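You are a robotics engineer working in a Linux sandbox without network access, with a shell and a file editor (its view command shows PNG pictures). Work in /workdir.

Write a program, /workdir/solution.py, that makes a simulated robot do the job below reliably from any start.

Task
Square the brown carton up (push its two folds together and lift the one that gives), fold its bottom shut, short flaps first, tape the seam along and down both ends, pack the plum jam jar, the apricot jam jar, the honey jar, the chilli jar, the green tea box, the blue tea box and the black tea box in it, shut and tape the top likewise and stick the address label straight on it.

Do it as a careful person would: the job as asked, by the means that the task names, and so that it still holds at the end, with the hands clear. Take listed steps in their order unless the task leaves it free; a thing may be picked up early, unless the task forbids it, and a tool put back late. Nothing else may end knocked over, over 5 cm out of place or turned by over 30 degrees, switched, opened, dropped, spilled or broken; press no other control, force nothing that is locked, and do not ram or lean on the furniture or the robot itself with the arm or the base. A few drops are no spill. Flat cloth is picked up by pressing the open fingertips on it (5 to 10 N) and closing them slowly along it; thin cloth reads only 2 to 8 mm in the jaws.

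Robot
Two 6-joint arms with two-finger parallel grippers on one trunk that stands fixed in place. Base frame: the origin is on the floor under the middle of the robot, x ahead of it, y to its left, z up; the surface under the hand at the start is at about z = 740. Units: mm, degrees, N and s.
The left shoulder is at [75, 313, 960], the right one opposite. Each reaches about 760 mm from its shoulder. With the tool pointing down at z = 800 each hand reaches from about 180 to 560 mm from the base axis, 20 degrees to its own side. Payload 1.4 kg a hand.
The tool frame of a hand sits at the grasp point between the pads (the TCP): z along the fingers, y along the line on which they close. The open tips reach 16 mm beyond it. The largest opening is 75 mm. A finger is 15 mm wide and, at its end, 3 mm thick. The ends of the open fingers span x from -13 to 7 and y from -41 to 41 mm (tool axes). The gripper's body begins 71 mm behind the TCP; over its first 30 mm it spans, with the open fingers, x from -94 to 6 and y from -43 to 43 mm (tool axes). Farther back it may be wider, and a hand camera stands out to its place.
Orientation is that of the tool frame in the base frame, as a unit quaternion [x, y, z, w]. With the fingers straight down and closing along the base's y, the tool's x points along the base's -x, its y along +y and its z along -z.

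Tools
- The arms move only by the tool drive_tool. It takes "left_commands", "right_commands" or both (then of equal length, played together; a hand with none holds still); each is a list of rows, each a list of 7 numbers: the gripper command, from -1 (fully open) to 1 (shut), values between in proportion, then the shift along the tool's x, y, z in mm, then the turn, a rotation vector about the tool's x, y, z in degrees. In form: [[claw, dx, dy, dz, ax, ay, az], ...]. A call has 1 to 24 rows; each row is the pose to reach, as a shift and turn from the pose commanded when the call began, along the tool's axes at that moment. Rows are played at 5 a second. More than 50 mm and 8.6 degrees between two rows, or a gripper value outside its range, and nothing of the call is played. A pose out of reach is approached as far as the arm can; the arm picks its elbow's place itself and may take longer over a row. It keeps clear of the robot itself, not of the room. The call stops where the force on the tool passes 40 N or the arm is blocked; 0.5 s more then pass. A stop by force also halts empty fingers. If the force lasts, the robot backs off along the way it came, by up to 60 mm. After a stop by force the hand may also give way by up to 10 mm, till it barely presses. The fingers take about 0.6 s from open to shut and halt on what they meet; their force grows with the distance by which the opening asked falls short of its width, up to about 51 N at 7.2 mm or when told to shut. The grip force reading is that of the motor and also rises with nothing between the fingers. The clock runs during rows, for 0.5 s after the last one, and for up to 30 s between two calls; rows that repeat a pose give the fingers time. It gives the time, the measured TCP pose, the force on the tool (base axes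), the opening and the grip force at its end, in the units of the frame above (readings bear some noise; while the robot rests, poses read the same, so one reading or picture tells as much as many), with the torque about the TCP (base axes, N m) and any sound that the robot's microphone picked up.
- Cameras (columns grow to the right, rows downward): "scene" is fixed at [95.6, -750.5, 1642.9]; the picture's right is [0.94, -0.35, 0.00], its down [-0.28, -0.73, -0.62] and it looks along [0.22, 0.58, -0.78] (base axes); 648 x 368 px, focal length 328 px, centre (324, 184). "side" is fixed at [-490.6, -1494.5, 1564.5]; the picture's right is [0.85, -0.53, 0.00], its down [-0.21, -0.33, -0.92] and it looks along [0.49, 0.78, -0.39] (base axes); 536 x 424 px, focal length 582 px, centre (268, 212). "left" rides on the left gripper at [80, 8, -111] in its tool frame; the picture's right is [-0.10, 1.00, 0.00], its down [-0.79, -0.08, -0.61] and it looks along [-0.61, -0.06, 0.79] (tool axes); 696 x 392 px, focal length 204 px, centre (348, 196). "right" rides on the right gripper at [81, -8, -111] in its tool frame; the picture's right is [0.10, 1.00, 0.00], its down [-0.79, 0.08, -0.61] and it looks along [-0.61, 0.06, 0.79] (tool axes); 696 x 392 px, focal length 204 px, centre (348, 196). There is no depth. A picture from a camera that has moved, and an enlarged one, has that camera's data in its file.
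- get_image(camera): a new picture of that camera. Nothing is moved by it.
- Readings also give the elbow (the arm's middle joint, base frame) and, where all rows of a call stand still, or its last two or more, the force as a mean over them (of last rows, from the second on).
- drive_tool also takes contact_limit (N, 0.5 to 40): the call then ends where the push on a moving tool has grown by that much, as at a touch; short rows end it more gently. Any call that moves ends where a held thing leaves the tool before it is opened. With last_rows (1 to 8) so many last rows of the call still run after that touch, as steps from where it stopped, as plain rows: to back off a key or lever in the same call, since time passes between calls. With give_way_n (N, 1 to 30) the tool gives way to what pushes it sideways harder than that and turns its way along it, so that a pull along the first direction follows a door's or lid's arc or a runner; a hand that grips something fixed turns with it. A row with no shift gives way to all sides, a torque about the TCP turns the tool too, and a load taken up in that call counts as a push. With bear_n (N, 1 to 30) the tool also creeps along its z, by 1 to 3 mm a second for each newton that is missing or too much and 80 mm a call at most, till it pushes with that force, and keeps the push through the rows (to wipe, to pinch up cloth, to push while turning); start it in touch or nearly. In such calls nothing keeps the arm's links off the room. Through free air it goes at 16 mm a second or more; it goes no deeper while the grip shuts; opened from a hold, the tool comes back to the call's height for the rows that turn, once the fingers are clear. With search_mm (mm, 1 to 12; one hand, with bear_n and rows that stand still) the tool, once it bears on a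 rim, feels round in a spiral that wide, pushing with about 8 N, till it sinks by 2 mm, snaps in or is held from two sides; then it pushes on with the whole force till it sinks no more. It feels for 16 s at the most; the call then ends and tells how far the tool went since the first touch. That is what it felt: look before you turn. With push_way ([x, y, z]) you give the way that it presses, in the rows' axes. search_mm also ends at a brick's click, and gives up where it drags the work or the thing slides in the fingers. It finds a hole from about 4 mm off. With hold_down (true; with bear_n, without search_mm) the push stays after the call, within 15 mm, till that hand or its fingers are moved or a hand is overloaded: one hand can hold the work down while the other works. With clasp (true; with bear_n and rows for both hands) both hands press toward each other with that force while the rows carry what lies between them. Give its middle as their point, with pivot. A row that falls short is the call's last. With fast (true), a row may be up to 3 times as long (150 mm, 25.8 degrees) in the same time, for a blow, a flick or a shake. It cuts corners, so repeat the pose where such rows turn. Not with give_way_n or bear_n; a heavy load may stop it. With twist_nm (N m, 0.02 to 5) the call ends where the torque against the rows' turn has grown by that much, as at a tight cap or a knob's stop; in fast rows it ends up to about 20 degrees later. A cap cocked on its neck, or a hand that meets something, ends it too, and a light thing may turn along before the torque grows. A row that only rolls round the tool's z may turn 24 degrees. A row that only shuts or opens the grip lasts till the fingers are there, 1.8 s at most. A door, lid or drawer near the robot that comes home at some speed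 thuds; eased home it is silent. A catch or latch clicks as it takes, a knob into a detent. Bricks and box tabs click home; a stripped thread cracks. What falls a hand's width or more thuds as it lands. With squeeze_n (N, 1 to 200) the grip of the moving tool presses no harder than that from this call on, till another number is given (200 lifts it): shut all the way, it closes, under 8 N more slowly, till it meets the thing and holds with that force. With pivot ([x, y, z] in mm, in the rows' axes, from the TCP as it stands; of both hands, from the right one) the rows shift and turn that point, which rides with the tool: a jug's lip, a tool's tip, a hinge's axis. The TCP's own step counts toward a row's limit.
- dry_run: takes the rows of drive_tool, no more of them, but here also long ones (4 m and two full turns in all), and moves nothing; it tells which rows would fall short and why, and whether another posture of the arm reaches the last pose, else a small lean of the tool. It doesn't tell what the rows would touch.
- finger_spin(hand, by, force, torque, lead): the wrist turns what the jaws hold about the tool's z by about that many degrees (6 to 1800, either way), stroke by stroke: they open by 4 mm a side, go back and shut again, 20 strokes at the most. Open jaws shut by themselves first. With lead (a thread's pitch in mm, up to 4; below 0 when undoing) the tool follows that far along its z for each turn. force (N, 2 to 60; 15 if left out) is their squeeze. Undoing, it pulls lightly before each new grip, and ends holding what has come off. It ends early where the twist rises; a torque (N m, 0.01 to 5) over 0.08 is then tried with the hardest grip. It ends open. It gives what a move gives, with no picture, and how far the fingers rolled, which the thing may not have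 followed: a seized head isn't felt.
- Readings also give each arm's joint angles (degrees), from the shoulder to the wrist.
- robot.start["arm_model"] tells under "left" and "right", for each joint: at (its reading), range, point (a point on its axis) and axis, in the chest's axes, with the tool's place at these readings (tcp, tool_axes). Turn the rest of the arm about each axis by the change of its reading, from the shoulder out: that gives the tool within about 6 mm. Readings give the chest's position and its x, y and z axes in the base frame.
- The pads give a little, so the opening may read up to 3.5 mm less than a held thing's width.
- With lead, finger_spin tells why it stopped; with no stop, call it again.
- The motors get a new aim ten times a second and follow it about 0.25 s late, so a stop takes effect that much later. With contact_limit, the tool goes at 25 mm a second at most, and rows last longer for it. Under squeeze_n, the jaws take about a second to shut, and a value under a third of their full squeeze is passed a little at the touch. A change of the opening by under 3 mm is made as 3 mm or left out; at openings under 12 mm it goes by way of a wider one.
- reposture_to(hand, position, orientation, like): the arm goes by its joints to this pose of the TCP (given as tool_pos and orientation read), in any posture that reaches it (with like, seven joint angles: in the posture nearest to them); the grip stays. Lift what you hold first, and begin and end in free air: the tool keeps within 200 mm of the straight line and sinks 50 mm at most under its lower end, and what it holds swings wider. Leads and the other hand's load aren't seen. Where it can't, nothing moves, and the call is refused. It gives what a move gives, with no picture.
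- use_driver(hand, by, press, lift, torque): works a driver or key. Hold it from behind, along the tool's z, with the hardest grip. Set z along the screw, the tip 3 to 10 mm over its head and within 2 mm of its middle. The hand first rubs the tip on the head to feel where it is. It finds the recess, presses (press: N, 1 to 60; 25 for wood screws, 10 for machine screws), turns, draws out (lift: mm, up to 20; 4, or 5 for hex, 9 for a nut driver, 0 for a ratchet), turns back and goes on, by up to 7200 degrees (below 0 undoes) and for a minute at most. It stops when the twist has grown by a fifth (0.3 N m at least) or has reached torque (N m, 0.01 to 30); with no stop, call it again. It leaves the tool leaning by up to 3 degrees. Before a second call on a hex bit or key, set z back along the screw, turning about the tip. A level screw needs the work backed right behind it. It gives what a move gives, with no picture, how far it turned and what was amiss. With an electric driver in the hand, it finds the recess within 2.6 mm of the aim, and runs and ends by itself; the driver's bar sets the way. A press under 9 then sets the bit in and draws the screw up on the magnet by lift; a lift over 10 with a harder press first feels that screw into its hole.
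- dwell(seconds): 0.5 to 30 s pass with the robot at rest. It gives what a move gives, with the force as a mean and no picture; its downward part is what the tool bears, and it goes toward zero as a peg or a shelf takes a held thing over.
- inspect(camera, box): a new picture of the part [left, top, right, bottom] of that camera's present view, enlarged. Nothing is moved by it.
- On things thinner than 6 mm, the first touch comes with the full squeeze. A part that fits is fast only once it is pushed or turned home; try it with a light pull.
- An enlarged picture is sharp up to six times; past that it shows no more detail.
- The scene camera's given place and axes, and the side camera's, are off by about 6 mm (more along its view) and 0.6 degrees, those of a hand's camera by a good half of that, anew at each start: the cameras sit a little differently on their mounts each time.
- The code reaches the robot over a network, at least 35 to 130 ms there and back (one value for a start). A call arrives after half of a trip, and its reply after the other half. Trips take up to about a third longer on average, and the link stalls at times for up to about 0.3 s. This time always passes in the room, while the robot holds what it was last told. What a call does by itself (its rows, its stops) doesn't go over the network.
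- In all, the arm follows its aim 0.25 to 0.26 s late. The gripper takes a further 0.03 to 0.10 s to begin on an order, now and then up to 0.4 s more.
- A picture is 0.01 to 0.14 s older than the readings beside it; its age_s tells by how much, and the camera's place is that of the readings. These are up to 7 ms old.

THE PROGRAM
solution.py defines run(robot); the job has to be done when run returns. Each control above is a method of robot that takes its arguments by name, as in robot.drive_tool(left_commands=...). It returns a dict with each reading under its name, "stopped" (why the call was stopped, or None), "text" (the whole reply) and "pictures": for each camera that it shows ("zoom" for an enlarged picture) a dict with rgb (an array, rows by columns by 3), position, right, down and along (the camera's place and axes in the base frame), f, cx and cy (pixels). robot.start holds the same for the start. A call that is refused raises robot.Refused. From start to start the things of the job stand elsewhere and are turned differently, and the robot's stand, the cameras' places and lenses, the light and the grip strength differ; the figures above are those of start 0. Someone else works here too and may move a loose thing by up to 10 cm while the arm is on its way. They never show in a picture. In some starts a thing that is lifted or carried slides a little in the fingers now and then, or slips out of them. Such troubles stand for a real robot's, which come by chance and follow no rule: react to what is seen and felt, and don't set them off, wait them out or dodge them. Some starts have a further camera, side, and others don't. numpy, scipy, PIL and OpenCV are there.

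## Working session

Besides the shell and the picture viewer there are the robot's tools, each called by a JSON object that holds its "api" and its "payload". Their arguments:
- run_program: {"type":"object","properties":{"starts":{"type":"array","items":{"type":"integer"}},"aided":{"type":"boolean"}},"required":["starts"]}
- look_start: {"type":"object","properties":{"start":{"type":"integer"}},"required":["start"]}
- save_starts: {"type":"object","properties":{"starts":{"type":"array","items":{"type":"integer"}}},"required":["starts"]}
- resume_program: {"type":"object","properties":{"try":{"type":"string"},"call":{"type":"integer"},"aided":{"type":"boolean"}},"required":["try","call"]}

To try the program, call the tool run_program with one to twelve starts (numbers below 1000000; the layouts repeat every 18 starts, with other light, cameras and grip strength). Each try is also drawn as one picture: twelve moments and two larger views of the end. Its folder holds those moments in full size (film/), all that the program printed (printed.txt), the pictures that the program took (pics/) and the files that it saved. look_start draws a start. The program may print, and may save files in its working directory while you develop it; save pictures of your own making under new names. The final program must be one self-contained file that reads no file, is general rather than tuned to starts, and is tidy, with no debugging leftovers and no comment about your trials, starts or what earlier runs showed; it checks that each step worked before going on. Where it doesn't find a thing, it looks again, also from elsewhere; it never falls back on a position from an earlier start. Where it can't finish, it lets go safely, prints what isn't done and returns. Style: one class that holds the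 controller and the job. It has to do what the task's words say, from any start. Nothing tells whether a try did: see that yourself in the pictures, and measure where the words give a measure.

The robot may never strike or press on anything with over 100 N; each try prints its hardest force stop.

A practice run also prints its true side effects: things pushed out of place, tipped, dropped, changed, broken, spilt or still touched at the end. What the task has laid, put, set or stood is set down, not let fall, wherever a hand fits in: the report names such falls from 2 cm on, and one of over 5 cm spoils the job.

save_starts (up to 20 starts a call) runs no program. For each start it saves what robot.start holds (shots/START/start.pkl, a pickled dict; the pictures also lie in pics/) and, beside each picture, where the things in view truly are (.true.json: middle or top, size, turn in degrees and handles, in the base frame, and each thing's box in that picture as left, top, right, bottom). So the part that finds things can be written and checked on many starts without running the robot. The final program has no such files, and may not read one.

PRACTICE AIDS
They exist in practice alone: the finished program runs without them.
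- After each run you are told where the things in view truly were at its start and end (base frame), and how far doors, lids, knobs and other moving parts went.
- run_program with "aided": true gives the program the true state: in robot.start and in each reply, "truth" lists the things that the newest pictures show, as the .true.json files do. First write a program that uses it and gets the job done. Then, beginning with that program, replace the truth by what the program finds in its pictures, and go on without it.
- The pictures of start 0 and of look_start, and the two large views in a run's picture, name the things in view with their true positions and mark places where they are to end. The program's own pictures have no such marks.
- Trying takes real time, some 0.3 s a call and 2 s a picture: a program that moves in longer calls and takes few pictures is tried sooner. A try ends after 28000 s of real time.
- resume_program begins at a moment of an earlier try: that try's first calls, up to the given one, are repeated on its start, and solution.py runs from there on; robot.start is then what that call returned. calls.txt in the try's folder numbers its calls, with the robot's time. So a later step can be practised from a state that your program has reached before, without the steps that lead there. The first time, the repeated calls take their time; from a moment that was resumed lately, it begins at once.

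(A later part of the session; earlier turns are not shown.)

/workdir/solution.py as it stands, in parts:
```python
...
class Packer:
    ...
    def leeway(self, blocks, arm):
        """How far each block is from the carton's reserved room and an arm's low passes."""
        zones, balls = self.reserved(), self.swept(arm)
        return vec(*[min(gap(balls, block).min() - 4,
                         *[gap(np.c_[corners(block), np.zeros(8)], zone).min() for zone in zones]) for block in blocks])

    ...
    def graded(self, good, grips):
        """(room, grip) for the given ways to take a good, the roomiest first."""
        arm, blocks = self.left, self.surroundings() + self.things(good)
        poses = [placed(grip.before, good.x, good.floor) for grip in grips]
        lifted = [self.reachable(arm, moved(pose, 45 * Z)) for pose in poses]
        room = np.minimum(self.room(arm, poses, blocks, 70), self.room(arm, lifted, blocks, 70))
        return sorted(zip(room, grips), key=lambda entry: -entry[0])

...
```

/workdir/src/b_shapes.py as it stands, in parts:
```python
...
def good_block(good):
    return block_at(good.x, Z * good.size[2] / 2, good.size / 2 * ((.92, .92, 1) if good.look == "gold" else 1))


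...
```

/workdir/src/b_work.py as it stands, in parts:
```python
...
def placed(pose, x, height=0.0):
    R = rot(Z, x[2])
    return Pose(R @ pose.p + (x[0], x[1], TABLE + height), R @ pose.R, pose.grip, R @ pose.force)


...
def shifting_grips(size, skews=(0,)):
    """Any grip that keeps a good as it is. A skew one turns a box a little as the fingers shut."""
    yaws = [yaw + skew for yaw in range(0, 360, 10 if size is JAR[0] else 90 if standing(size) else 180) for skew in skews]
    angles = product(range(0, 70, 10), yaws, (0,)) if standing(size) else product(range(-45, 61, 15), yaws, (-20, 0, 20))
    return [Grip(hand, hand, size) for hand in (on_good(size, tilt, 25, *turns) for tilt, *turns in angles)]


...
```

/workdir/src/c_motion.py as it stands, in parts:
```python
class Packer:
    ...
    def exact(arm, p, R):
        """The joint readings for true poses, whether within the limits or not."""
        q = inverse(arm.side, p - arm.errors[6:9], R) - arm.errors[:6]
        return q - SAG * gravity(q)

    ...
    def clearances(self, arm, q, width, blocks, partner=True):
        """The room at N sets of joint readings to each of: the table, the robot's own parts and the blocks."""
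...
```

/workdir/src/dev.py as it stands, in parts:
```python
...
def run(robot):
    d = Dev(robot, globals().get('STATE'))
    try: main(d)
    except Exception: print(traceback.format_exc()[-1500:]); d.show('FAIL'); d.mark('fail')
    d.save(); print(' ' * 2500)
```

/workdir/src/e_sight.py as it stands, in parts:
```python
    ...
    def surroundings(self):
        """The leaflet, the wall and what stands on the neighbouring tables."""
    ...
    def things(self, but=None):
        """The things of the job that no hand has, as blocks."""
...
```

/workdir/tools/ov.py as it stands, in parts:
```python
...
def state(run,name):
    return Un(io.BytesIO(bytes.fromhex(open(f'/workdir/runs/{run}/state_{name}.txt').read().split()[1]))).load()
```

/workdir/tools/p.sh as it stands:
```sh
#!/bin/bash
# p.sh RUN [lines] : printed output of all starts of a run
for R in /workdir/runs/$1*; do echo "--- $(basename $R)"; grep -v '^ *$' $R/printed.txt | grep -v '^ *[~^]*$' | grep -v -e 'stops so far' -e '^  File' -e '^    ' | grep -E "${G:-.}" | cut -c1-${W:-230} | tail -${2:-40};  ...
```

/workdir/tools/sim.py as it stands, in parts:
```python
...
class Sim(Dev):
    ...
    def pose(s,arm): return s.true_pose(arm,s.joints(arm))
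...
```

View /workdir/runs/077_start66/film.png

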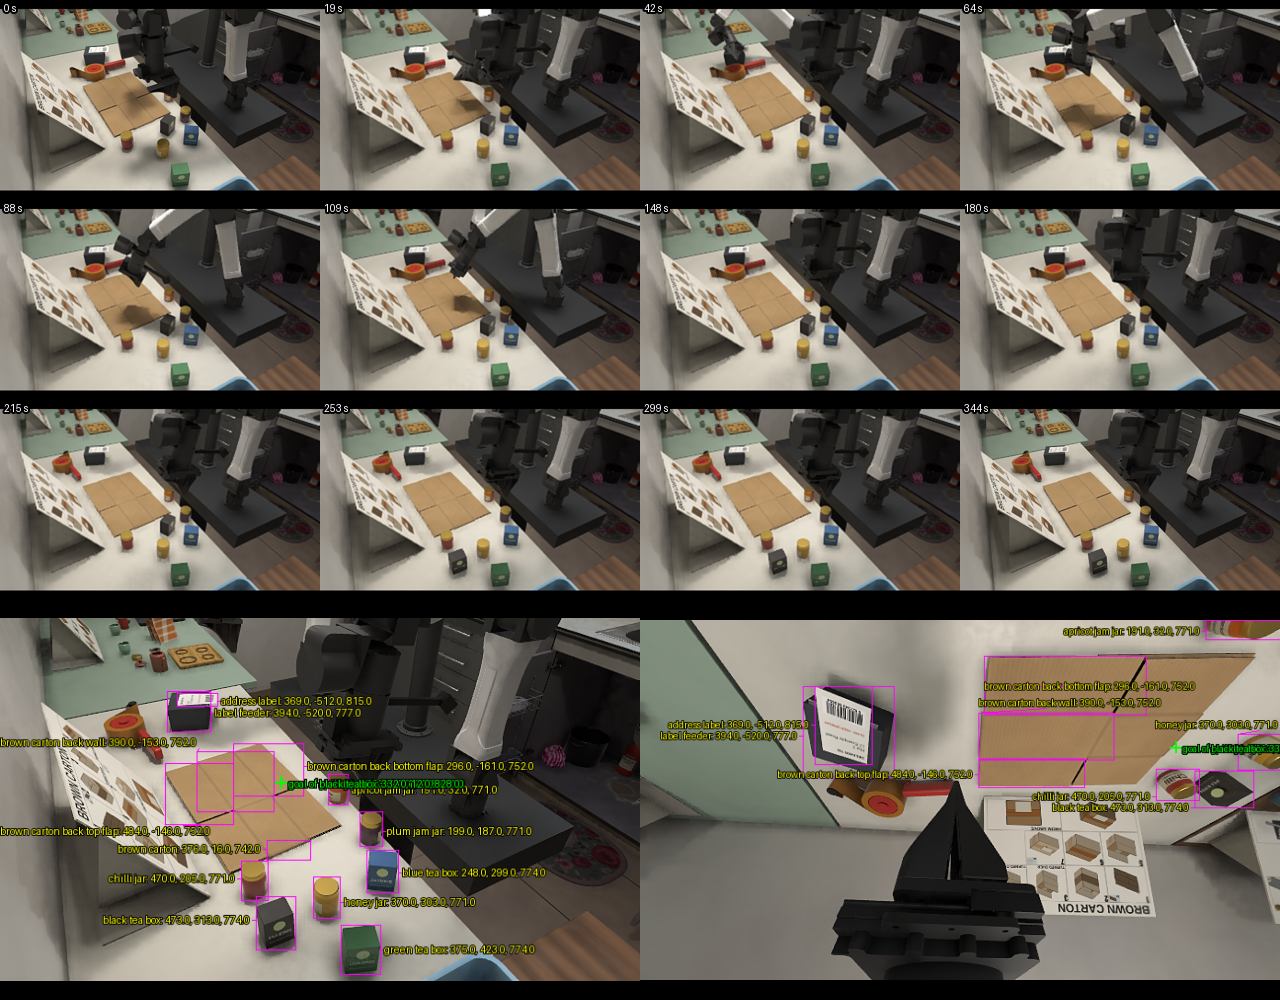

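```bash
cd /workdir && cat tools/ov.py tools/s.sh /tmp/r4.py src/dev.py; cat src/a_geometry.py
```

```text
from data import *
def draw(v,parts,color=(0,255,0),img=None,hid=True):
    img=np.ascontiguousarray(v.rgb.copy()) if img is None else img
    if hid: img[v.hidden>0]=(img[v.hidden>0]*.6+vec(0,0,100)).astype(np.uint8)
    for part in parts:
        if ((part-v.p)@v.R[:,2]).min()>5: cv2.polylines(img,[cv2.convexHull((project(v,part)*16).astype(np.int32))],True,color,1,cv2.LINE_AA,4)
    return img
def state(run,name):
    return Un(io.BytesIO(bytes.fromhex(open(f'/workdir/runs/{run}/state_{name}.txt').read().split()[1]))).load()
#!/bin/bash
cd /workdir; timeout 570 python3 tools/sim.py "$@" | sed 's/crease_short_flaps:[0-9]* r miss [34]mm[^;]*; //g; s/fold_bottom:[0-9]* l miss 3mm 5deg[^;]*//' | grep -v ': $' | grep -v "${H:-zzz}"
import sys; sys.path.insert(0,'/workdir'); sys.path.insert(0,'/workdir/tools')
from sim import *
d=Sim(14); d.survey(); d.goods=[]; d.carton.x=vec(430,81,59,0,0,0,0,0); d.carton.stance=UPRIGHT
# reach of tea boxes at each radius and yaw, with and without roll
for name,angles in (('now',list(product(range(0,70,10),range(0,360,90),(0,)))),('roll',list(product(range(0,70,10),range(0,360,90),(0,-20,20)))),('roll35',list(product(range(0,70,10),range(0,360,90),(0,-20,20,-35,35)))),('skew',list(product(range(0,70,10),[a+b for a in range(0,360,90) for b in(0,-20,20)],(0,)))),('skew15',list(product(range(0,70,10),[a+b for a in range(0,360,90) for b in(0,-15,15)],(0,)))),('skew30',list(product(range(0,70,10),[a+b for a in range(0,360,90) for b in(0,-15,15,-30,30)],(0,))))):
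    grips=[Grip(h,h,TEA[0]) for h in (on_good(TEA[0],t,25,*u) for t,*u in angles)]
    print(name)
    for r in (640,670,690,710,730):
        row=[]
        for yaw in range(0,91,15):
            g=SimpleNamespace(name='g',look='green',size=TEA[0],floor=0.,packed=False,x=vec(60+r,300,yaw)); row.append(round(d.graded(g,grips)[0][0]))
        print('  ',r,row)

# ================= development harness (not part of the final program)
import pickle, traceback
np.set_printoptions(precision=1, suppress=True, linewidth=200)
import io
CONST = [LYING, BOTTOM_UP, ON_END, UPRIGHT, *JAR, *TEA, MOVING_GRIP, TAPING_GRIP]
class Pk(pickle.Pickler):
    def persistent_id(s, o):
        for k, c in enumerate(CONST):
            if o is c: return k
        if isinstance(o, Pose): return ('Pose', tuple(o))
        if isinstance(o, Block): return ('Block', tuple(o))
class Un(pickle.Unpickler):
    def persistent_load(s, i): return CONST[i] if isinstance(i, int) else globals()[i[0]](*i[1])
def dumps(o): b = io.BytesIO(); Pk(b).dump(o); return b.getvalue()
FITS = []; plain_fit = fit
def fit(*a, **k): FITS[:] = [plain_fit(*a, **k)]; return FITS[0]
class Dev(Packer):
    def __init__(s, robot, state=None):
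        s.n = 0; s.truth = {}; s.shots = []; s.trace = []
        if state:
            s.patience = 14; d = Un(io.BytesIO(bytes.fromhex(state))).load(); s.__dict__.update(d); s.robot = robot; s.reply = robot.start; s.shots = []; s.trace = []
        else: super().__init__(robot)
        s.note(robot.start)
    def note(s, r):
        for t in r.get('truth') or []: s.truth[t['name']] = t
    def call(s, control, **kw):
        s.n += 1; r = super().call(control, **kw); s.note(r)
        if control in ('drive_tool', 'dwell', 'reposture_to'):
            fr = [f for f in traceback.extract_stack() if f.name not in ('go', 'work', 'drive', 'send', 'call', 'approach', 'roll', '<lambda>')]
            s.trace.append(dict(n=s.n, t=r['time'], where=f'{fr[-2].name}/{fr[-1].name}:{fr[-1].lineno}', moved=[a.name for a in s.arms if a.name + '_commands' in kw],
                                arms={a.name: dict(p=s.pose(a).p, R=s.pose(a).R, aim=tuple(a.aim), q=s.joints(a), F=r[a.name + '_wrist_force'], w=s.width(a), command=tuple(a.command)) for a in s.arms},
                                truth={t['name']: {a: t[a] for a in ('centre', 'yaw', 'tilt', 'now', 'handles') if a in t} for t in r.get('truth') or []}, site=s.site, heard=[l for l in r['text'].split('\n') if l.startswith('heard')]))
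            for l in r['text'].split('\n'):
                if l.strip() and not l.startswith(('left_', 'right_', 'chest', 'time', 'left joints', 'right joints', 'stops so far')) and l.replace('heard:', '').replace('rip', '').strip(', '): print('  ##', s.n, l[:200])
        return r
    def photo(s, arm):
        v = super().photo(arm)
        s.shots.append(dict(n=s.n, hand=arm.name, q=v.q, f=v.f, middle=v.middle, robot=[(a.name, q, w) for a, q, w in v.robot], errors=[a.errors.copy() for a in s.arms], tag=getattr(s, 'tag', ''),
                            truth={k: {a: t[a] for a in ('centre', 'top', 'yaw', 'tilt', 'now', 'handles') if a in t} for k, t in s.truth.items()}, fresh=[t['name'] for t in s.reply.get('truth') or []],
                            carton=s.carton and (s.carton.x, s.carton.stance and tuple(s.carton.stance)), table=s.table and dict(vars(s.table))))
        return v
    def mark(s, name):
        d = {k: v for k, v in vars(s).items() if k not in ('robot', 'reply', 'shots', 'trace')}
        open(f'state_{name}.txt', 'w').write(f'{s.n} ' + dumps(d).hex())
    def save(s):
        pickle.dump(dict(trace=s.trace, shots=s.shots, camera=[tuple(a.camera[:2]) for a in s.arms], truth=s.truth), open('shots.pkl', 'wb'))
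    def show(s, tag='', arms=None):
        for a in arms or s.arms:
            p, R = s.pose(a)[:2]
            print(f"[{s.n}] {tag} t={s.reply['time']:.0f} {a.name[0]} p={p} e={p - a.aim.p} r={rotvec(R @ a.aim.R.T)} F={vec(*s.reply[a.name + '_wrist_force'])} w={s.width(a)} q={s.joints(a).round().astype(int)}")
    def report(s, name):
        print(f"== {name}: n={s.n} t={s.reply['time']:.0f} shots={len(s.shots)}", flush=True)
    def true_carton(s):
        T = s.truth; c = lambda k: vec(*T[('brown carton ' + k).strip()]['centre'])
        try:
            m = (c('') + c('back wall')) / 2; u = c('left wall') - c('right wall')
            now = {k[13:].replace(' flap', '').replace('bottom', 'b').replace('top', 't').replace(' ', '')[:1] + k.split()[-2][0]: round(t['now']) for k, t in T.items() if k.endswith('flap')}
            return f"true {m.round()} yaw {wrap(heading(u) - 90, 180):.0f} wall {T['brown carton left wall']['now']:.0f} " + ' '.join(f'{k}{v}' for k, v in sorted(now.items(), key=lambda kv: kv[0][::-1]))
        except KeyError: return ''
    def locate(s, thing, name, guesses, *a, **k):
        was = thing.x; r = super().locate(thing, name, guesses, *a, **k); T = s.truth; t = ''
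        if thing is s.gun and 'red tape gun' in T: t = f"true {T['red tape gun']['handles'][0]} {T['red tape gun']['yaw']}"
        if thing is s.label and 'address label' in T: t = f"true {T['address label']['centre']} {T['address label']['yaw'] + 90}"
        if thing is s.carton: t = s.true_carton()
        if hasattr(thing, 'look'): t = s.true_good(thing.x)
        print(f"  [{s.n}|{len(s.shots)}] {getattr(thing, 'look', thing.name[4:])} {thing.x.round().astype(int)} d={(thing.x[:3] - was[:3]).round().astype(int)} s={thing.support:.2f} k={r}/{len(guesses)} {t}")
        return r
    def check_grip(s):
        try: super().check_grip()
        finally: print(f"  [{s.n}|{len(s.shots)}] grip roller {(ROLLER - s.gun.grip.p) @ s.gun.grip.R - (ROLLER - TAPING_GRIP.p) @ TAPING_GRIP.R} support {FITS[-1].support:.2f}")
    def label_in_hand(s):
        r = super().label_in_hand(); print(f"  [{s.n}|{len(s.shots)}] label in hand {FITS[-1].x} support {FITS[-1].support:.2f}"); return r
    def label_carton(s):
        try: super().label_carton()
        finally: print('  label', FITS[-1].x, round(FITS[-1].support, 2), 'carton', s.carton.x[:3], s.truth.get('address label'))
    def attempt(s, step, *a):
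        def guarded(*b):
            try: return step(*b)
            except RuntimeError as e:
                fr = [f for f in traceback.extract_tb(e.__traceback__) if f.name not in ('go', 'work', 'drive', 'send', 'call', 'guarded')]
                print(f"  !! [{s.n}|{len(s.shots)}] " + '/'.join(f'{f.name}:{f.lineno}' for f in fr[-4:]))
                raise
        return super().attempt(guarded, *a)
    def true_good(s, x):
        G = [(length(vec(*t['centre'][:2]) - x[:2]), k, t) for k, t in s.truth.items() if k.endswith((' jar', 'tea box'))]
        if not G: return ''
        _, k, t = min(G, key=lambda g: g[0]); return f"{k.split()[0]} e={(x[:2] - t['centre'][:2]).round()} z={t['centre'][2]:.0f}" + (f" yaw e={wrap(x[2] - t['yaw'], 180):.0f}" if 'tea' in k else '') + (f" tilt {t['tilt']}" if t['tilt'] else '')
    def recover(s, arms):
        s.show('trouble'); s.mark(f't{s.n}'); super().recover(arms)
    def survey(s):
        super().survey(); print('  table', vars(s.table), 'carton', s.carton.x, '|', '; '.join(s.true_good(g.x) for g in s.goods))
        for a in s.arms: print('  ', a.errors)
def run(robot):
    d = Dev(robot, globals().get('STATE'))
    try: main(d)
    except Exception: print(traceback.format_exc()[-1500:]); d.show('FAIL'); d.mark('fail')
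    d.save(); print(' ' * 2500)
"""Make up a carton, pack seven goods in it, tape it shut and label it.

Units are mm, degrees, N and s. Poses are planned in a frame that the hand
cameras measure; the arms' readings are calibrated against it at the start.
"""
from collections import namedtuple
from contextlib import suppress
from itertools import cycle, product
from types import SimpleNamespace

import cv2
import numpy as np
from scipy.optimize import least_squares
from scipy.spatial.transform import Rotation

# ---------------------------------------------------------------- geometry

X, Y, Z = np.eye(3)
TABLE = 740.0
OPEN, SHUT = 75.0, 0.0

# A place of the tool: position, axes, opening (None keeps it) and the force that it is to exert.
Pose = namedtuple("Pose", "p R grip force", defaults=(None, np.zeros(3)))
# A block: middle, axes and half sizes.
Block = namedtuple("Block", "p R half")


def vec(*values):
    return np.array(values, float)


def sin(angle):
    return np.sin(np.radians(angle))


def cos(angle):
    return np.cos(np.radians(angle))


def length(v):
    return np.linalg.norm(v, axis=-1)


def unit(v):
    return v / np.maximum(length(v), 1e-9)[..., None]


def heading(v):
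    return np.degrees(np.arctan2(v[..., 1], v[..., 0]))


def level(angle):
    """The level direction with that heading."""
    return np.stack([cos(angle), sin(angle), np.zeros_like(angle, float)], -1)


def wrap(angle, period=360):
    return (angle + period / 2) % period - period / 2


def rot(axis, angle):
    return Rotation.from_rotvec(unit(axis) * np.radians(angle)[..., None]).as_matrix()


def rotvec(R):
    return Rotation.from_matrix(R).as_rotvec(degrees=True)


def frame(z, x):
    """Axes with the given z, and x as near as can be to the given one."""
    z = unit(z)
    x = unit(x - z * np.sum(z * x, -1, keepdims=True))
    return np.stack([x, np.cross(z, x), np.broadcast_to(z, x.shape)], -1)


def leaning(toward, angle, x=None):
    """A tool that points down, its wrist leant toward a level direction."""
    return frame(-Z * cos(angle) - toward * sin(angle), toward if x is None else x)


def between(a, b, t):
    turn = Rotation.from_rotvec(rotvec(a.R.T @ b.R) * t, degrees=True).as_matrix()
    return Pose(a.p + (b.p - a.p) * t, a.R @ turn, b.grip, a.force + (b.force - a.force) * t)


def moved(pose, shift, **changes):
    return pose._replace(**{"p": pose.p + shift, "force": np.zeros(3), **changes})


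def backed(pose, distance, **changes):
    """The pose drawn back along its fingers."""
    return moved(pose, -pose.R[:, 2] * distance, **changes)


def touching(point, R, grip=SHUT, force=0.0, normal=Z, span=0.0):
    """The pose in which the fingertips bear on the plane through a point and push into it."""
    corners = vec(*product((-6, 7), (-3 - span / 2, 3 + span / 2), (0,))) @ R.T
    return Pose(point - 16 * R[:, 2] - normal * (corners @ normal).min(), R, grip, -normal * force)


CUBE = vec(*product((-1, 1), repeat=3))


def corners(block, grow=0.0):
    return block.p + (CUBE * (block.half + grow)) @ block.R.T


def cylinder(radius, low, high, sides=16):
    ring = level(np.arange(sides) * 360 / sides) * radius
    return np.vstack([ring + Z * low, ring + Z * high])


def gap(balls, block):
    """Distance of balls (x, y, z, radius) from a block, negative inside."""
    out = abs((balls[..., :3] - block.p) @ block.R) - block.half
    return length(np.maximum(out, 0)) + np.minimum(out.max(-1), 0) - balls[..., 3]


# ---------------------------------------------------------------- the arms

LOW = vec(-148, -88, 22, -88, 2, -118)
HIGH = vec(173, 118, 162, 88, 178, 118)
WRIST_TO_TCP = vec(43.9, 0, 166.3)
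STIFFNESS = vec(80, 80, 80, 11, 10.5, 10)       # N m per radian
FRICTION = vec(.34, .88, .82, .75, .8, .7)      # by this a joint trails its command
PLAY = vec(-.13, 0, 0, -.06, -.15, -.22)        # by this a link trails its motor
SAG = vec(0, .45, .6, .5, -.5, 0)               # of the links, per unit of gravity load
DROOP = vec(0, 0, -.3, -.2, .5, 0)              # of the motors, likewise
PLATFORM = Block(vec(0, 0, 420), np.eye(3), vec(150, 420, 420))
MAST = Block(vec(-60, 0, 1200), np.eye(3), vec(60, 60, 600))
COLUMNS = [Block(vec(60, y, 900), np.eye(3), vec(50, 50, 70)) for y in (-300, 300)]


def shoulder(side):
    """side is 1 for the right arm and -1 for the left."""
    return vec(60, -300 * side, 960)


def forward(side, q):
    """Tool position, tool axes and the chain (shoulder, elbow, bend, wrist, wrist centre)."""
    upper, fore, pitch = np.moveaxis(np.cumsum(q[..., 1:4], -1), -1, 0)
    out = level(side * q[..., 0])

    def along(angle):
        return out * sin(angle)[..., None] + Z * cos(angle)[..., None]

    top = shoulder(side) + 20 * out
    elbow = top + 264 * along(upper)
    bend = elbow + 60 * along(fore - 90) + 40 * along(fore)
    wrist = bend + 205 * along(fore)
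    centre = wrist + 73.9 * along(pitch)
    angles = np.stack([side * q[..., 0], pitch, side * (q[..., 4] - 90)], -1)
    R = Rotation.from_euler("ZYX", angles, degrees=True).as_matrix() @ rot(Z, side * q[..., 5])
    return centre + R @ WRIST_TO_TCP, R, (top, elbow, bend, wrist, centre)


def inverse(side, p, R):
    centre = p - R @ WRIST_TO_TCP - shoulder(side)
    swing = heading(centre)
    L = rot(Z, -swing) @ R
    pitch = np.degrees(np.arctan2(L[..., 0, 2], L[..., 2, 2])) % 360
    out = length(centre[..., :2]) - 20 - 73.9 * sin(pitch)
    up = centre[..., 2] - 73.9 * cos(pitch)
    fore = np.hypot(60, 245)
    knee = np.degrees(np.arccos(np.clip((out ** 2 + up ** 2 - 264 ** 2 - fore ** 2) / (528 * fore), -1, 1)))
    q2 = np.degrees(np.arctan2(out, up) - np.arctan2(fore * sin(knee), 264 + fore * cos(knee)))
    q3 = knee + np.degrees(np.arctan2(60, 245))
    q5 = 90 - side * np.degrees(np.arcsin(np.clip(L[..., 1, 2], -1, 1)))
    q6 = side * np.degrees(np.arctan2(L[..., 1, 0], L[..., 1, 1]))
    return np.stack([side * swing, q2, q3, pitch - q2 - q3, q5, q6], -1)


def slack(q):
    """Degrees left to the nearest joint limit."""
    return np.minimum(q - LOW, HIGH - q).min(-1)


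def gravity(q):
    """The arm's own weight on each joint, in the units of SAG and DROOP."""
    upper, fore, pitch = np.moveaxis(np.cumsum(q[..., 1:4], -1), -1, 0)
    hand = 1.2 * sin(pitch) * (74 + 60 * sin(q[..., 4]))
    elbow = 1.8 * (245 * sin(fore) - 60 * cos(fore)) + hand
    none = np.zeros_like(hand)
    return np.stack([none, (792 * sin(upper) + elbow) / 1000, elbow / 1000, hand / 200,
                     cos(pitch) * cos(q[..., 4]), none], -1)


def yielding(side, q, force, point):
    """By how much each soft joint gives when the tool exerts a force at a point of its own."""
    p, R, _ = forward(side, q + np.vstack([np.zeros(6), np.eye(6) * .01]))
    work = (p + R @ point) @ force / 1000
    return np.degrees((work[1:] - work[0]) / np.radians(.01) / STIFFNESS)


def hand_balls(side, width):
    """The hand in its tool frame, as convex groups of balls: two fingers, body, motor, camera."""
    finger = vec(*[(x, r, z, r) for z, r, xs in ((13, 2.5, (-4, 5)), (0, 4, (-12, -4, 3)),
                                                 (-20, 7, (-26, -13, 0)), (-40, 10, (-48, -25, -3)),
                                                 (-58, 13, (-80, -55, -30, -6))) for x in xs])
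    finger[:, 1] += width / 2
    body = vec(*[(x, y, -82, 14) for x in (-80, -56, -32, -8) for y in (-29, 0, 29)])
    motor = vec(*[(-44, 0, z, 29) for z in (-114, -140, -166)])
    camera = vec((10, 0, -125, 8), (35, 0, -125, 8), (58, -5 * side, -125, 8), (81, -8 * side, -120, 16))
    return [finger, finger * (1, -1, 1, 1), body, motor, camera]
```

```bash
cd /workdir && cat tools/data.py | head -40; cat tools/sim.py | head -90; ls runs/077_start66; G='.' W=200 tools/p.sh 077 2>/dev/null | sed -n '1,45p'
```

```text
import sys,pickle,glob,numpy as np; sys.path.insert(0,'/workdir'); sys.path.insert(0,'/workdir/tools')
from fake import *
from PIL import Image
def load(run,calibrated=False):
    D=pickle.load(open(f'/workdir/runs/{run}/shots.pkl','rb')); files=[f for f in sorted(glob.glob(f'/workdir/runs/{run}/pics/*.png'),key=lambda f:int(f.split('/')[-1].split('_')[0])) if '/000_' not in f]
    files=files[-len(D['shots']):]
    d=Dev(Fake(int(run.split('start')[1])%18)); d.truth=D['truth']
    for a,c in zip(d.arms,D['camera']): a.camera=Pose(*c)
    V=[]
    for s,f in zip(D['shots'],files):
        if calibrated:
            for a,e in zip(d.arms,s['errors']): a.errors=e
        v=SimpleNamespace(arm=getattr(d,s['hand']),q=s['q'],f=s['f'],middle=s['middle'],rgb=np.asarray(Image.open(f).convert('RGB')),robot=[(getattr(d,n),q,w) for n,q,w in s['robot']],tag=s['tag'],s=s,file=f)
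        V.append(d.develop(d.aim_camera(v)))
    return d,V
def mont(ims,cols,scale,out='/workdir/view/a.png'):
    ims=[Image.fromarray(i if i.dtype==np.uint8 else (np.clip(i,0,1)*255).astype('uint8')).convert('RGB') for i in ims]; w,h=int(ims[0].width*scale),int(ims[0].height*scale)
    M=Image.new('RGB',(w*cols,h*-(-len(ims)//cols)))
    for k,i in enumerate(ims): M.paste(i.resize((w,h),Image.LANCZOS),(k%cols*w,k//cols*h))
    M.save(out)
"""offline dry run with ideal perception: python3 tools/sim.py LAYOUT..."""
import sys,os,pickle,glob,time,traceback; sys.path.insert(0,'/workdir'); sys.path.insert(0,'/workdir/tools')
from fake import *
import solution
TABLES={0:(220,-150),1:(165,55),2:(265,0),3:(265,-45),4:(215,-45),5:(265,0)}
def truth(i):
    for f in sorted(glob.glob('/workdir/runs/*_start*/shots.pkl')):
        if int(f.split('start')[1].split('/')[0])%18==i:
            D=pickle.load(open(f,'rb'))
            if len(D['shots'])>20:
                T={}
                for s in D['shots'][:34]:
                    for k,t in s['truth'].items(): T.setdefault(k,t)
                if 'red tape gun' in T: return T,D['shots'][-1].get('table')
    return None,None
class Sim(Dev):
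    def __init__(s,i):
        s.i=i; s.log=[]; super().__init__(Fake(i)); s.worst={}
    @staticmethod
    def order(arm,q,force): return Pose(*forward(arm.side,q)[:2])
    def pose(s,arm): return s.true_pose(arm,s.joints(arm))
    def settle(s,*a): s.robot.t+=.7
    def resume(s,arm): pass
    def mark(s,n): pass
    def photo(s,arm): s.robot.t+=.2; return s.aim_camera(SimpleNamespace(arm=arm,q=s.joints(arm),f=204,middle=vec(0,0),colour=0,hidden=0))
    def jaws(s,arm,width,squeeze=200):
        super().jaws(arm,width,squeeze)
        if width==0:
            w=getattr(s,'wexp',3); s.wexp=3; s.robot.r[arm.name+'_gripper_width']=w; return w
        return width
    def take(s,arm,thing,pose,width,*a,**k): s.wexp=width-1.5; s.was=thing.name; super().take(arm,thing,pose,width,*a,**k)
    def check_hold(s,arm): pass
    def survey(s):
        T,tab=truth(s.i); s.rest(s.right,s.left); t=T['brown carton inside']; v=level(t['yaw']+90.); u=np.cross(Z,v); C=vec(*t['top'])+44.6*v-85*u
        s.carton=SimpleNamespace(name='carton',x=vec(C[0],C[1],t['yaw']+90),stance=None,maybe=[])
        s.table=SimpleNamespace(**tab) if tab else SimpleNamespace(near=TABLES[s.i][0],middle=TABLES[s.i][1])
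        if os.environ.get('NEAR'): s.table.near=int(os.environ['NEAR'])
        g=T['red tape gun']; s.gun=SimpleNamespace(name='gun',x=vec(*g['handles'][0][:2],g['yaw'])); s.gun.home=s.gun.x
        l=T['address label']; s.label=SimpleNamespace(name='label',x=vec(*l['centre'][:2],l['yaw']+90),stuck=False)
        for k,t in T.items():
            if k.endswith((' jar','tea box')): s.goods.append(SimpleNamespace(name=k,look='gold' if k.endswith('jar') else k.split()[0],size=JAR[0] if k.endswith('jar') else TEA[0],floor=0.,packed=False,x=vec(*t['centre'][:2],t['yaw'])))
        s.surveyed=True; s.robot.t+=110
    def locate(s,thing,name,guesses,views,extent,arms,*a):
        if not views: s.views_of(np.vstack(guesses[0][0](thing.x)).mean(0),arms,3-len(arms))
        return 0
    def check_grip(s): pass
    def attempt(s,step,arms,*a): return step(*a)
    def on_feeder(s): s.fed=not getattr(s,'fed',False); return s.fed
    def check_good(s,*a): pass
    def go(s,left=None,right=None,**k):
        fr=[f for f in traceback.extract_stack() if f.filename.endswith('solution.py') and f.name not in('go','work','drive','move','approach','attempt','roll','rest','photos','views_of','<lambda>')]
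        where=f'{fr[-1].name}:{fr[-1].lineno}' if fr else '?'
        old={a.name:a.aim for a in s.arms}; super().go(left,right,**k)
        if not s.surveyed: return
        ways={a.name:([w] if isinstance(w,Pose) else list(w)) for a,w in zip(s.arms,(left,right)) if w is not None}
        n=len(next(iter(ways.values()))); Q={}; C={}
        for a in s.arms:
            W=[old[a.name]]+ways.get(a.name,[a.aim]*n); W=[w._replace(grip=a.aim.grip) if w.grip is None else w for w in W]
            P=[between(x,y,t) for x,y in zip(W,W[1:]) for t in((.5,1) if n>4 else(.25,.5,.75,1))]
            q=vec(*[s.solve(a,p) for p in P]); Q[a.name]=np.hstack(s.outline(a,q,a.aim.grip))
            C[a.name]=np.hstack(s.outline(a,vec(*[inverse(a.side,*Packer.order(a,qq,p.force)[:2]) for qq,p in zip(q,P)]),a.aim.grip))
            if a.name not in ways: continue
            got=s.true_pose(a,q); miss=length(got.p-vec(*[p.p for p in P])).max(); rm=max(length(rotvec(r@p.R.T)) for r,p in zip(got.R,P))
            if miss>2 or rm>4: kk=np.argmin(slack(q)); s.flag(where,a,f'miss {miss:.0f}mm {rm:.0f}deg q={q[kk].round().astype(int)}',miss+rm)
            balls=Q[a.name]; front=np.hstack(s.outline(a,q,a.aim.grip)[:-3])
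            c=min(gap(front,PLATFORM).min()-18,gap(front,MAST).min()-30)
            if c<0: s.flag(where,a,f'body {c:.0f}',-c)
            cm=[Packer.order(a,qq,p.force) for qq,p in zip(q,P)]; cam=vec(*[np.r_[c.p+c.R@hand_balls(a.side,0)[-1][-1,:3],0] for c in cm]); c=gap(cam,PLATFORM).min()
            if c<62: s.flag(where,a,f'cam {c:.0f}',-c)
            items=[(f'env{j}',b) for j,b in enumerate(s.surroundings())]+[(g.name,good_block(g)) for g in s.goods if g is not a.held and not g.packed]+[('gun',b) for b in gun_blocks(s.gun.x) if a.held is not s.gun]+[('feeder',block_at(s.label.x,(12,0,38),(75,60,38)))]
            for name,b in items:
                c=gap(balls,b).min()
                if c<2 and not (name=='feeder' and fr[-1].name=='take_label') and not (fr[-1].name=='put' and name==getattr(s,'was',None)): s.flag(where,a,f'{name} {c:.0f}',-c,name)
        c=s.apart(Q['left'],Q['right']).min()
        if c<8: s.flag(where,s.left,f'arms {c:.0f}',-c)
        c=min(s.apart(C['left'],C['right'][:,-17:]).min(),s.apart(C['right'],C['left'][:,-17:]).min())
        if c<52: s.flag(where,s.left,f'links {c:.0f}',-c)
    def flag(s,where,a,text,val,kind=None):
        key=(where,a.name[0],kind or text.split()[0])
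        if val>s.worst.get(key,(-99,))[0]: s.worst[key]=(val,text)
    def move_gun(s,x): print('   gun',s.gun.x,'->',x); super().move_gun(x)
    def set_aside(s,g): x=g.x; super().set_aside(g); print('   aside',g.name,x,'->',g.x)
solution.sample=lambda image,pixels,outside=0: np.zeros(4) if outside else np.array([[1,1,1],[1,1,.1],[1,1,.1],[1,1,1.]])
solution.fit=lambda v,n,s,g,*a,**k: SimpleNamespace(x=g,support=1.)
solution.search=solution.fit; solution.FITS.append(SimpleNamespace(x=0,support=1.))
def simulate(i,last=99,first=0):
    d=Sim(i)
    for k,(name,step,_,*args) in enumerate([('survey',d.survey,0)]+list(d.steps())):
        if k>last: break
        t=time.process_time(); d.worst={}
calls.txt
film
film.png
pics
printed.txt
shots.pkl
solution.py
state_fail.txt
state_s1.txt
state_t115.txt
state_t118.txt
state_t122.txt
state_t126.txt
state_t130.txt
state_t144.txt
state_t148.txt
state_t152.txt
state_t156.txt
state_t160.txt
state_t174.txt
state_t178.txt
--- 077_start66
Trying again: there is no way to move a good.
[130] trouble t=263 l p=[ 295.9  317.6 1020.7] e=[ 0.9 -2.4  0.7] r=[-0.6 -0.5 -0.1] F=[2.3 0.  1.4] w=0.0 q=[ -5  -8 101  72  87  -5]
[130] trouble t=263 r p=[ 291.9 -317.8 1020.2] e=[-3.1  2.2  0.2] r=[0.4 0.3 0.6] F=[ 0.4 -0.2  0.5] w=0.0 q=[ -3  -7 101  75  91  -4]
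  [144|39] carton [375 -66   7] d=[2 1 0] s=0.97 k=0/1 true [383. -68. 747.] yaw 5 wall 2 bb0 fb0 lb0 rb0 bt0 ft0 lt0 rt0
  !! [144|39] make_room:1413/set_aside:1392
Trying again: there is no way to move a good.
[144] trouble t=286 l p=[ 293.3  321.9 1021.3] e=[-1.7  1.9  1.3] r=[0.1 0.2 0.4] F=[ 1.9 -0.4  1.4] w=0.0 q=[ -6  -8 101  73  88  -5]
[144] trouble t=286 r p=[ 295.3 -321.9 1020.7] e=[ 0.3 -1.9  0.7] r=[-0.3 -0.1 -0. ] F=[1.  0.1 0.7] w=0.0 q=[ -3  -6 101  75  92  -4]
  !! [148|39] make_room:1413/set_aside:1392
Trying again: there is no way to move a good.
[148] trouble t=292 l p=[ 295.3  322.3 1020.8] e=[0.3 2.3 0.8] r=[ 0.3 -0.3  0.2] F=[1.9 0.6 1.7] w=0.0 q=[ -5  -8 101  72  88  -5]
[148] trouble t=292 r p=[ 294.8 -322.  1020.4] e=[-0.2 -2.   0.4] r=[-0.3  0.   0.1] F=[1.3 0.4 0.9] w=0.0 q=[ -3  -6 101  75  92  -4]
  !! [152|39] make_room:1413/set_aside:1392
Trying again: there is no way to move a good.
[152] trouble t=298 l p=[ 293.6  320.7 1019.5] e=[-1.4  0.7 -0.5] r=[ 0.4 -0.1  0.2] F=[0.  0.3 1.7] w=0.0 q=[ -5  -8 102  72  89  -5]
[152] trouble t=298 r p=[ 294.4 -321.9 1020.1] e=[-0.6 -1.9  0.1] r=[-0.3  0.1 -0. ] F=[2.1 0.7 0.3] w=0.0 q=[ -3  -6 101  75  92  -4]
  !! [156|39] make_room:1413/set_aside:1392
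Trying again: there is no way to move a good.
[156] trouble t=304 l p=[ 295.2  321.5 1020. ] e=[ 0.2  1.5 -0. ] r=[ 0.5 -0.3  0.1] F=[1.6 0.5 1.2] w=0.0 q=[ -5  -8 101  72  89  -5]
[156] trouble t=304 r p=[ 293.9 -322.1 1020.2] e=[-1.1 -2.1  0.2] r=[-0.3  0.1 -0. ] F=[1.1 1.1 0.7] w=0.0 q=[ -4  -6 101  75  92  -4]
  !! [160|39] make_room:1413/set_aside:1392
  !! [160|39] attempt:2167/attempt:2039/make_room:1413/set_aside:1392
Trying again: there is no way to move a good.
[160] trouble t=310 l p=[ 295.7  321.4 1020.4] e=[0.7 1.4 0.4] r=[ 0.5 -0.3  0.2] F=[1.1 1.1 0.8] w=0.0 q=[ -5  -8 101  72  89  -5]
[160] trouble t=310 r p=[ 293.6 -322.2 1020. ] e=[-1.4 -2.2 -0. ] r=[-0.3  0.2 -0. ] F=[1.  0.6 0. ] w=0.0 q=[ -4  -6 101  75  92  -4]
  [174|41] carton [374 -66   7] d=[-1  0  0] s=0.96 k=0/1 true [383. -68. 747.] yaw 5 wall 2 bb0 fb0 lb0 rb0 bt0 ft0 lt0 rt0
  !! [174|41] make_room:1413/set_aside:1392
Trying again: there is no way to move a good.
[174] trouble t=332 l p=[ 291.3  320.5 1020.9] e=[-3.7  0.5  0.9] r=[ 0.1 -0.1  0.2] F=[0.7 0.2 1.3] w=0.0 q=[ -5  -9 102  72  88  -6]
[174] trouble t=332 r p=[ 293.6 -321.1 1021.3] e=[-1.4 -1.1  1.3] r=[-0.   0.1  0. ] F=[ 1.1 -0.1  0.8] w=0.0 q=[ -3  -6 101  75  92  -4]
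  !! [178|41] make_room:1413/set_aside:1392
Trying again: there is no way to move a good.
[178] trouble t=338 l p=[ 294.   321.4 1020. ] e=[-1.   1.4 -0. ] r=[ 0.4 -0.1  0.2] F=[1.5 0.9 1.3] w=0.0 q=[ -5  -8 101  72  89  -5]
[178] trouble t=338 r p=[ 292.8 -321.5 1021.4] e=[-2.2 -1.5  1.4] r=[-0.1  0.3 -0. ] F=[ 1.9 -0.6  2.4] w=0.0 q=[ -3  -6 101  76  92  -4]
  !! [182|41] make_room:1413/set_aside:1392
  !! [182|41] attempt:2167/attempt:2039/make_room:1413/set_aside:1392
Traceback (most recent call last):
RuntimeError: there is no way to move a good
[182] FAIL t=344 l p=[ 295.6  320.5 1020.8] e=[0.6 0.5 0.8] r=[ 0.5 -0.1  0.3] F=[1.8 0.2 1.5] w=0.0 q=[ -5  -8 101  72  89  -5]
[182] FAIL t=344 r p=[ 292.5 -321.7 1021.2] e=[-2.5 -1.7  1.2] r=[-0.1  0.2 -0. ] F=[2.4 0.1 0.6] w=0.0 q=[ -4  -6 101  76  92  -4]
--- 077_start67
  !! [447|74] pack_next:1424/set_aside:1392
  !! [447|74] attempt:2167/attempt:2039/pack_next:1424/set_aside:1392
Trying again: there is no way to move a good.
```

```bash
cd /workdir && cat > /tmp/f66.py <<'EOF'
import sys; sys.path.insert(0,'/workdir'); sys.path.insert(0,'/workdir/tools')
from ov import *
from sim import *
def from_state(run,name):
    d=Sim(int(run.split('start')[1])%18); st=state(run,name); d.__dict__.update(st); return d
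if __name__=='__main__':
    d=from_state(sys.argv[1],sys.argv[2])
    print(vars(d.table),d.carton.x)
    goods=[g for g in d.goods if not g.packed]
    print([(g.look,g.x.round(),g.size) for g in goods])
    print(d.leeway([good_block(g) for g in goods],d.left))
    for g in goods:
        gr=d.graded(g,shifting_grips(g.size))
        print(g.look,g.x.round(),[(round(r,1)) for r,_ in gr[:5]])
        grip=gr[0][1]; pose=placed(grip.before,g.x); q=d.exact(d.left,pose.p,pose.R); print('   q',q.round(),'cl',d.clearances(d.left,q[None],70,d.surroundings()+d.things(g),False).round(), 'z',pose.R[:,2].round(2),'x',pose.R[:,0].round(2))
EOF
python /tmp/f66.py 077_start66 fail; python /tmp/f66.py 077_start67 fail; grep -n "def things" -A22 src/e_sight.py src/d_views.py;  grep -n "def surroundings" -A16 src/*.py; head -12 runs/077_start66/printed.txt
```

```text
{'near': np.float64(165.0), 'middle': np.float64(-100.0)} [374.1 -66.2   6.6]
[('gold', array([454., 207.,   3.]), array([46., 46., 62.])), ('gold', array([185., 184.,  -2.]), array([46., 46., 62.])), ('gold', array([354., 303.,  -4.]), array([46., 46., 62.])), ('gold', array([181.,  29.,   4.]), array([46., 46., 62.])), ('green', array([355., 423., 160.]), array([52., 40., 68.])), ('blue', array([230., 297., 143.]), array([52., 40., 68.])), ('black', array([460., 318.,   1.]), array([52., 40., 68.]))]
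[ 15.7  40.3  38.6  -3.4 142.2  49.8  61.1]
gold [454. 207.   3.] [np.float64(40.9), np.float64(40.8), np.float64(40.8), np.float64(40.7), np.float64(40.6)]
   q [ 17.  45.  85.  46.  89. -40.] cl [[ 41. 382. 237. 471. 273.  98. 201. 224. 976. 162. 101. 244. 149. 155.  63.  44. 431. 569. 660. 554. 182.]] z [ 0.  0. -1.] x [-0.5  0.8  0. ]
gold [185. 184.  -2.] [np.float64(7.6), np.float64(3.3), np.float64(-0.0), np.float64(-0.2), np.float64(-0.8)]
   q [ 35.   3. 149.  23.  89.  32.] cl [[ 38. 115.   8. 360.  19. 329. 460. 229. 986. 159.  85.  82. 185.  37. 173.  41. 509. 635. 718. 558.  49.]] z [ 0.  0. -1.] x [-1.  0.  0.]
gold [354. 303.  -4.] [np.float64(38.6), np.float64(38.6), np.float64(38.5), np.float64(37.7), np.float64(37.7)]
   q [ -1.  19. 127.  19.  88.  -5.] cl [[  39.  306.   83.  526.  108.  231.  310.  160. 1114.   54.  140.  244.   44.   75.   41.  127.  574.  713.  803.  680.  126.]] z [ 0.2 -0.  -1. ] x [-1.   0.1 -0.2]
gold [181.  29.   4.] [np.float64(1.3), np.float64(0.1), np.float64(-1.1), np.float64(-1.7), np.float64(-3.5)]
   q [ 59.  23. 122.  30.  89.  63.] cl [[ 39.  44.   1. 210. 157. 329. 486. 235. 817. 198.  84. 209. 285. 161. 270.  44. 389. 500. 576. 399. 169.]] z [ 0.  0. -1.] x [-1.  -0.1  0. ]
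green [355. 423. 160.] [np.float64(43.2), np.float64(42.8), np.float64(42.3), np.float64(38.0), np.float64(35.5)]
   q [-18.  29. 111.  35.  89. -39.] cl [[  46.  416.  124.  636.  168.  295.  283.   46. 1150.  124.  168.   48.  275.  111.   43.  217.  671.  810.  901.  756.  182.]] z [ 0.  0. -1.] x [-0.9  0.3  0. ]
blue [230. 297. 143.] [np.float64(25.1), np.float64(17.0), np.float64(10.6), np.float64(10.6), np.float64(3.4)]
   q [  8.   2. 148.  25.  89. -29.] cl [[  44.  231.   27.  453.   25.  318.  412.  171. 1072.  122.   44.   42.  168.   98.  109.  119.  579.  713.  799.  636.   55.]] z [ 0.  0. -1.] x [-0.8  0.6  0. ]
black [460. 318.   1.] [np.float64(44.6), np.float64(44.6), np.float64(44.2), np.float64(43.4), np.float64(41.8)]
   q [-3. 37. 97. 32. 89. -2.] cl [[  46.  391.  184.  591.  214.  177.  204.  146. 1132.   45.  165.   80.  270.   85.  124.  132.  584.  713.  810.  707.  182.]] z [ 0.2  0.  -1. ] x [-1.  -0.  -0.2]
{'near': np.float64(285.0), 'middle': np.float64(-5.0)} [399.4  31.1  51.2   0.2   2.    2.4  -1.2   2.1]
[('green', array([534., 399.,  79.]), array([52., 40., 68.])), ('blue', array([642., 380.,   6.]), array([52., 40., 68.])), ('black', array([399., 400.,  -0.]), array([52., 40., 68.])), ('gold', array([777., 253.,  -7.]), array([46., 46., 62.]))]
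[231.2 281.6 176.  268. ]
green [534. 399.  79.] [np.float64(47.6), np.float64(46.6), np.float64(40.9), np.float64(34.6), np.float64(33.9)]
   q [-11.  57.  61.  56.  87. -20.] cl [[  48.  514.  259.  697.  300.  195.  252.  160. 1052.  299.  287.  373.   57.   84.  178.  227.  211.  256.  307.  310.  293.  295.  273.  336.  227.  211.  252.  616.  723.  776.  680.  182.]] z [ 0.2 -0.  -1. ] x [-1.   0.2 -0.2]
blue [642. 380.   6.] [np.float64(41.4), np.float64(17.7), np.float64(0.9), np.float64(0.6), np.float64(-16.7)]
   q [-8. 63. 53. 37. 90. -1.] cl [[  48.  543.  324.  705.  364.  142.  208.  181. 1051.  287.  297.  388.   41.   87.  116.  233.  188.  265.  301.  306.  301.  288.  265.  327.  233.  187.  262.  618.  719.  775.  669.  182.]] z [ 0.5  0.1 -0.9] x [-0.9 -0.1 -0.5]
black [399. 400.  -0.] [np.float64(46.3), np.float64(46.0), np.float64(45.3), np.float64(45.0), np.float64(44.3)]
   q [-15.  38.  97.  48.  91. -14.] cl [[  46.  417.  151.  639.  181.  277.  356.  158. 1053.  242.  282.  357.   52.  134.  281.  170.  175.  198.  322.  325.  289.  296.  283.  276.  169.  172.  197.  606.  724.  778.  691.  178.]] z [ 0.  0. -1.] x [-1.  0.  0.]
gold [777. 253.  -7.] [np.float64(-5.6), np.float64(-7.0), np.float64(-8.7), np.float64(-11.9), np.float64(-16.6)]
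   q [ 1. 83. 32.  9. 77. -7.] cl [[ 27. 563. 403. 673. 430.  -2. 106. 292. 981. 219. 258. 326.  93.  38. 167. 153. 100. 235. 245. 238. 264. 254. 230. 275. 150.  99. 238. 555. 669. 743. 571. 182.]] z [ 0.8 -0.3 -0.5] x [-0.5  0.1 -0.9]
src/e_sight.py:12:    def things(self, but=None):
src/e_sight.py-13-        """The things of the job that no hand has, as blocks."""
src/e_sight.py-14-        away = [id(thing) for thing in (but, self.left.held, self.right.held)]
src/e_sight.py-15-        blocks = [good_block(good) for good in self.goods if id(good) not in away]
src/e_sight.py-16-        if self.carton and self.carton is not but:
src/e_sight.py-17-            blocks += [block for way in self.carton_ways() for block in carton_blocks(*way)]
src/e_sight.py-18-        if self.gun and id(self.gun) not in away:
src/e_sight.py-19-            blocks += gun_blocks(self.gun.x)
src/e_sight.py-20-        if self.label and self.label is not but:
src/e_sight.py-21-            blocks.append(block_at(self.label.x, (12, 0, 38), (75, 60, 38)))
src/e_sight.py-22-        return blocks
src/e_sight.py-23-
src/e_sight.py-24-    def carton_ways(self):
src/e_sight.py-25-        """How the carton is thought to stand, and how else it may, each as (x, stance)."""
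src/e_sight.py-26-        return [(self.carton.x, self.carton.stance)] + self.carton.maybe
src/e_sight.py-27-
src/e_sight.py-28-    def obstacles(self):
src/e_sight.py-29-        unseen = [] if self.surveyed else [Block(vec(500, 0, TABLE), np.eye(3), vec(350, 750, 75))]
src/e_sight.py-30-        return self.surroundings() + self.things() + unseen
src/e_sight.py-31-
src/e_sight.py-32-    def on_table(self, p, margin):
src/e_sight.py-33-        x, y = p[..., 0] - self.table.near, p[..., 1] - self.table.middle
src/e_sight.py-34-        return (x > margin) & (abs(y) < 615 - margin) & (x < np.where(abs(y + 15) < 210 + margin, 430, 615) - margin)
src/e_sight.py:3:    def surroundings(self):
src/e_sight.py-4-        """The leaflet, the wall and what stands on the neighbouring tables."""
src/e_sight.py-5-        near, middle, half = (self.table.near, self.table.middle, 240) if self.table else (160, 0, 450)
src/e_sight.py-6-        aside = 845 if self.table else 700
src/e_sight.py-7-        return [Block(vec(near + 515, middle - 15, 873), rot(Y, 33), vec(5, half, 162)),
src/e_sight.py-8-                Block(vec(near + 720, 0, 1000), np.eye(3), vec(100, 1000, 600)),
src/e_sight.py-9-                Block(vec(500, middle + aside, TABLE), np.eye(3), vec(400, 220, 110)),
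src/e_sight.py-10-                Block(vec(500, middle - aside - 150, TABLE), np.eye(3), vec(400, 220, 100))]
src/e_sight.py-11-
src/e_sight.py-12-    def things(self, but=None):
src/e_sight.py-13-        """The things of the job that no hand has, as blocks."""
src/e_sight.py-14-        away = [id(thing) for thing in (but, self.left.held, self.right.held)]
src/e_sight.py-15-        blocks = [good_block(good) for good in self.goods if id(good) not in away]
src/e_sight.py-16-        if self.carton and self.carton is not but:
src/e_sight.py-17-            blocks += [block for way in self.carton_ways() for block in carton_blocks(*way)]
src/e_sight.py-18-        if self.gun and id(self.gun) not in away:
src/e_sight.py-19-            blocks += gun_blocks(self.gun.x)
  [80|33] tape gun [ 316 -372    4] d=[-29 128   4] s=0.97 k=0/1 true [319.0, -371.0, 769.0] 3.0
  [80|33] label [ 368 -511  -17] d=[ 23 -11 -17] s=0.89 k=0/1 true [369.0, -512.0, 815.0] -20.0
  table {'near': np.float64(165.0), 'middle': np.float64(-100.0)} carton [373.4 -66.8   6.3] | chilli e=[-16.   2.] z=771; plum e=[-14.  -3.] z=771; honey e=[-16.   0.] z=771; apricot e=[-10.  -3.] z=771; green e=[-20.  -0.] z=774 yaw e=0; blue e=[-18.  -2.] z=774 yaw e=-2; black e=[-13.  -4.] z=774 yaw e=4
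   [-0.2 -0.3  0.5  3.6  1.   0.4  5.1 -2.6  0.5  1.   6.1  2.7  0.5 -0.3 -0.2]
   [-0.2 -0.3  0.4 -0.2 -2.6 -0.2 -3.4 -5.4  4.2 -1.1  4.8  6.4  0.2  0.2 -0.2]
== survey: n=80 t=181 shots=33
  [82|34] tape gun [ 319 -369    5] d=[3 3 0] s=0.92 k=0/1 true [319.0, -371.0, 769.0] 3.0
  [97|35] tape gun [ 537 -384  -79] d=[-3 -4  1] s=0.86 k=0/1 true [542.0, -381.0, 769.0] -81.0
  [100|36] black [284 210  30] d=[ 0  5 -2] s=0.89 k=0/1 black e=[-14.   1.] z=774 yaw e=3
  [115|37] black [460 318   1] d=[ 0 -2  1] s=0.90 k=0/1 black e=[-13.   5.] z=774 yaw e=3
  !! [115|37] make_room:1413/set_aside:1392
Trying again: there is no way to move a good.
```

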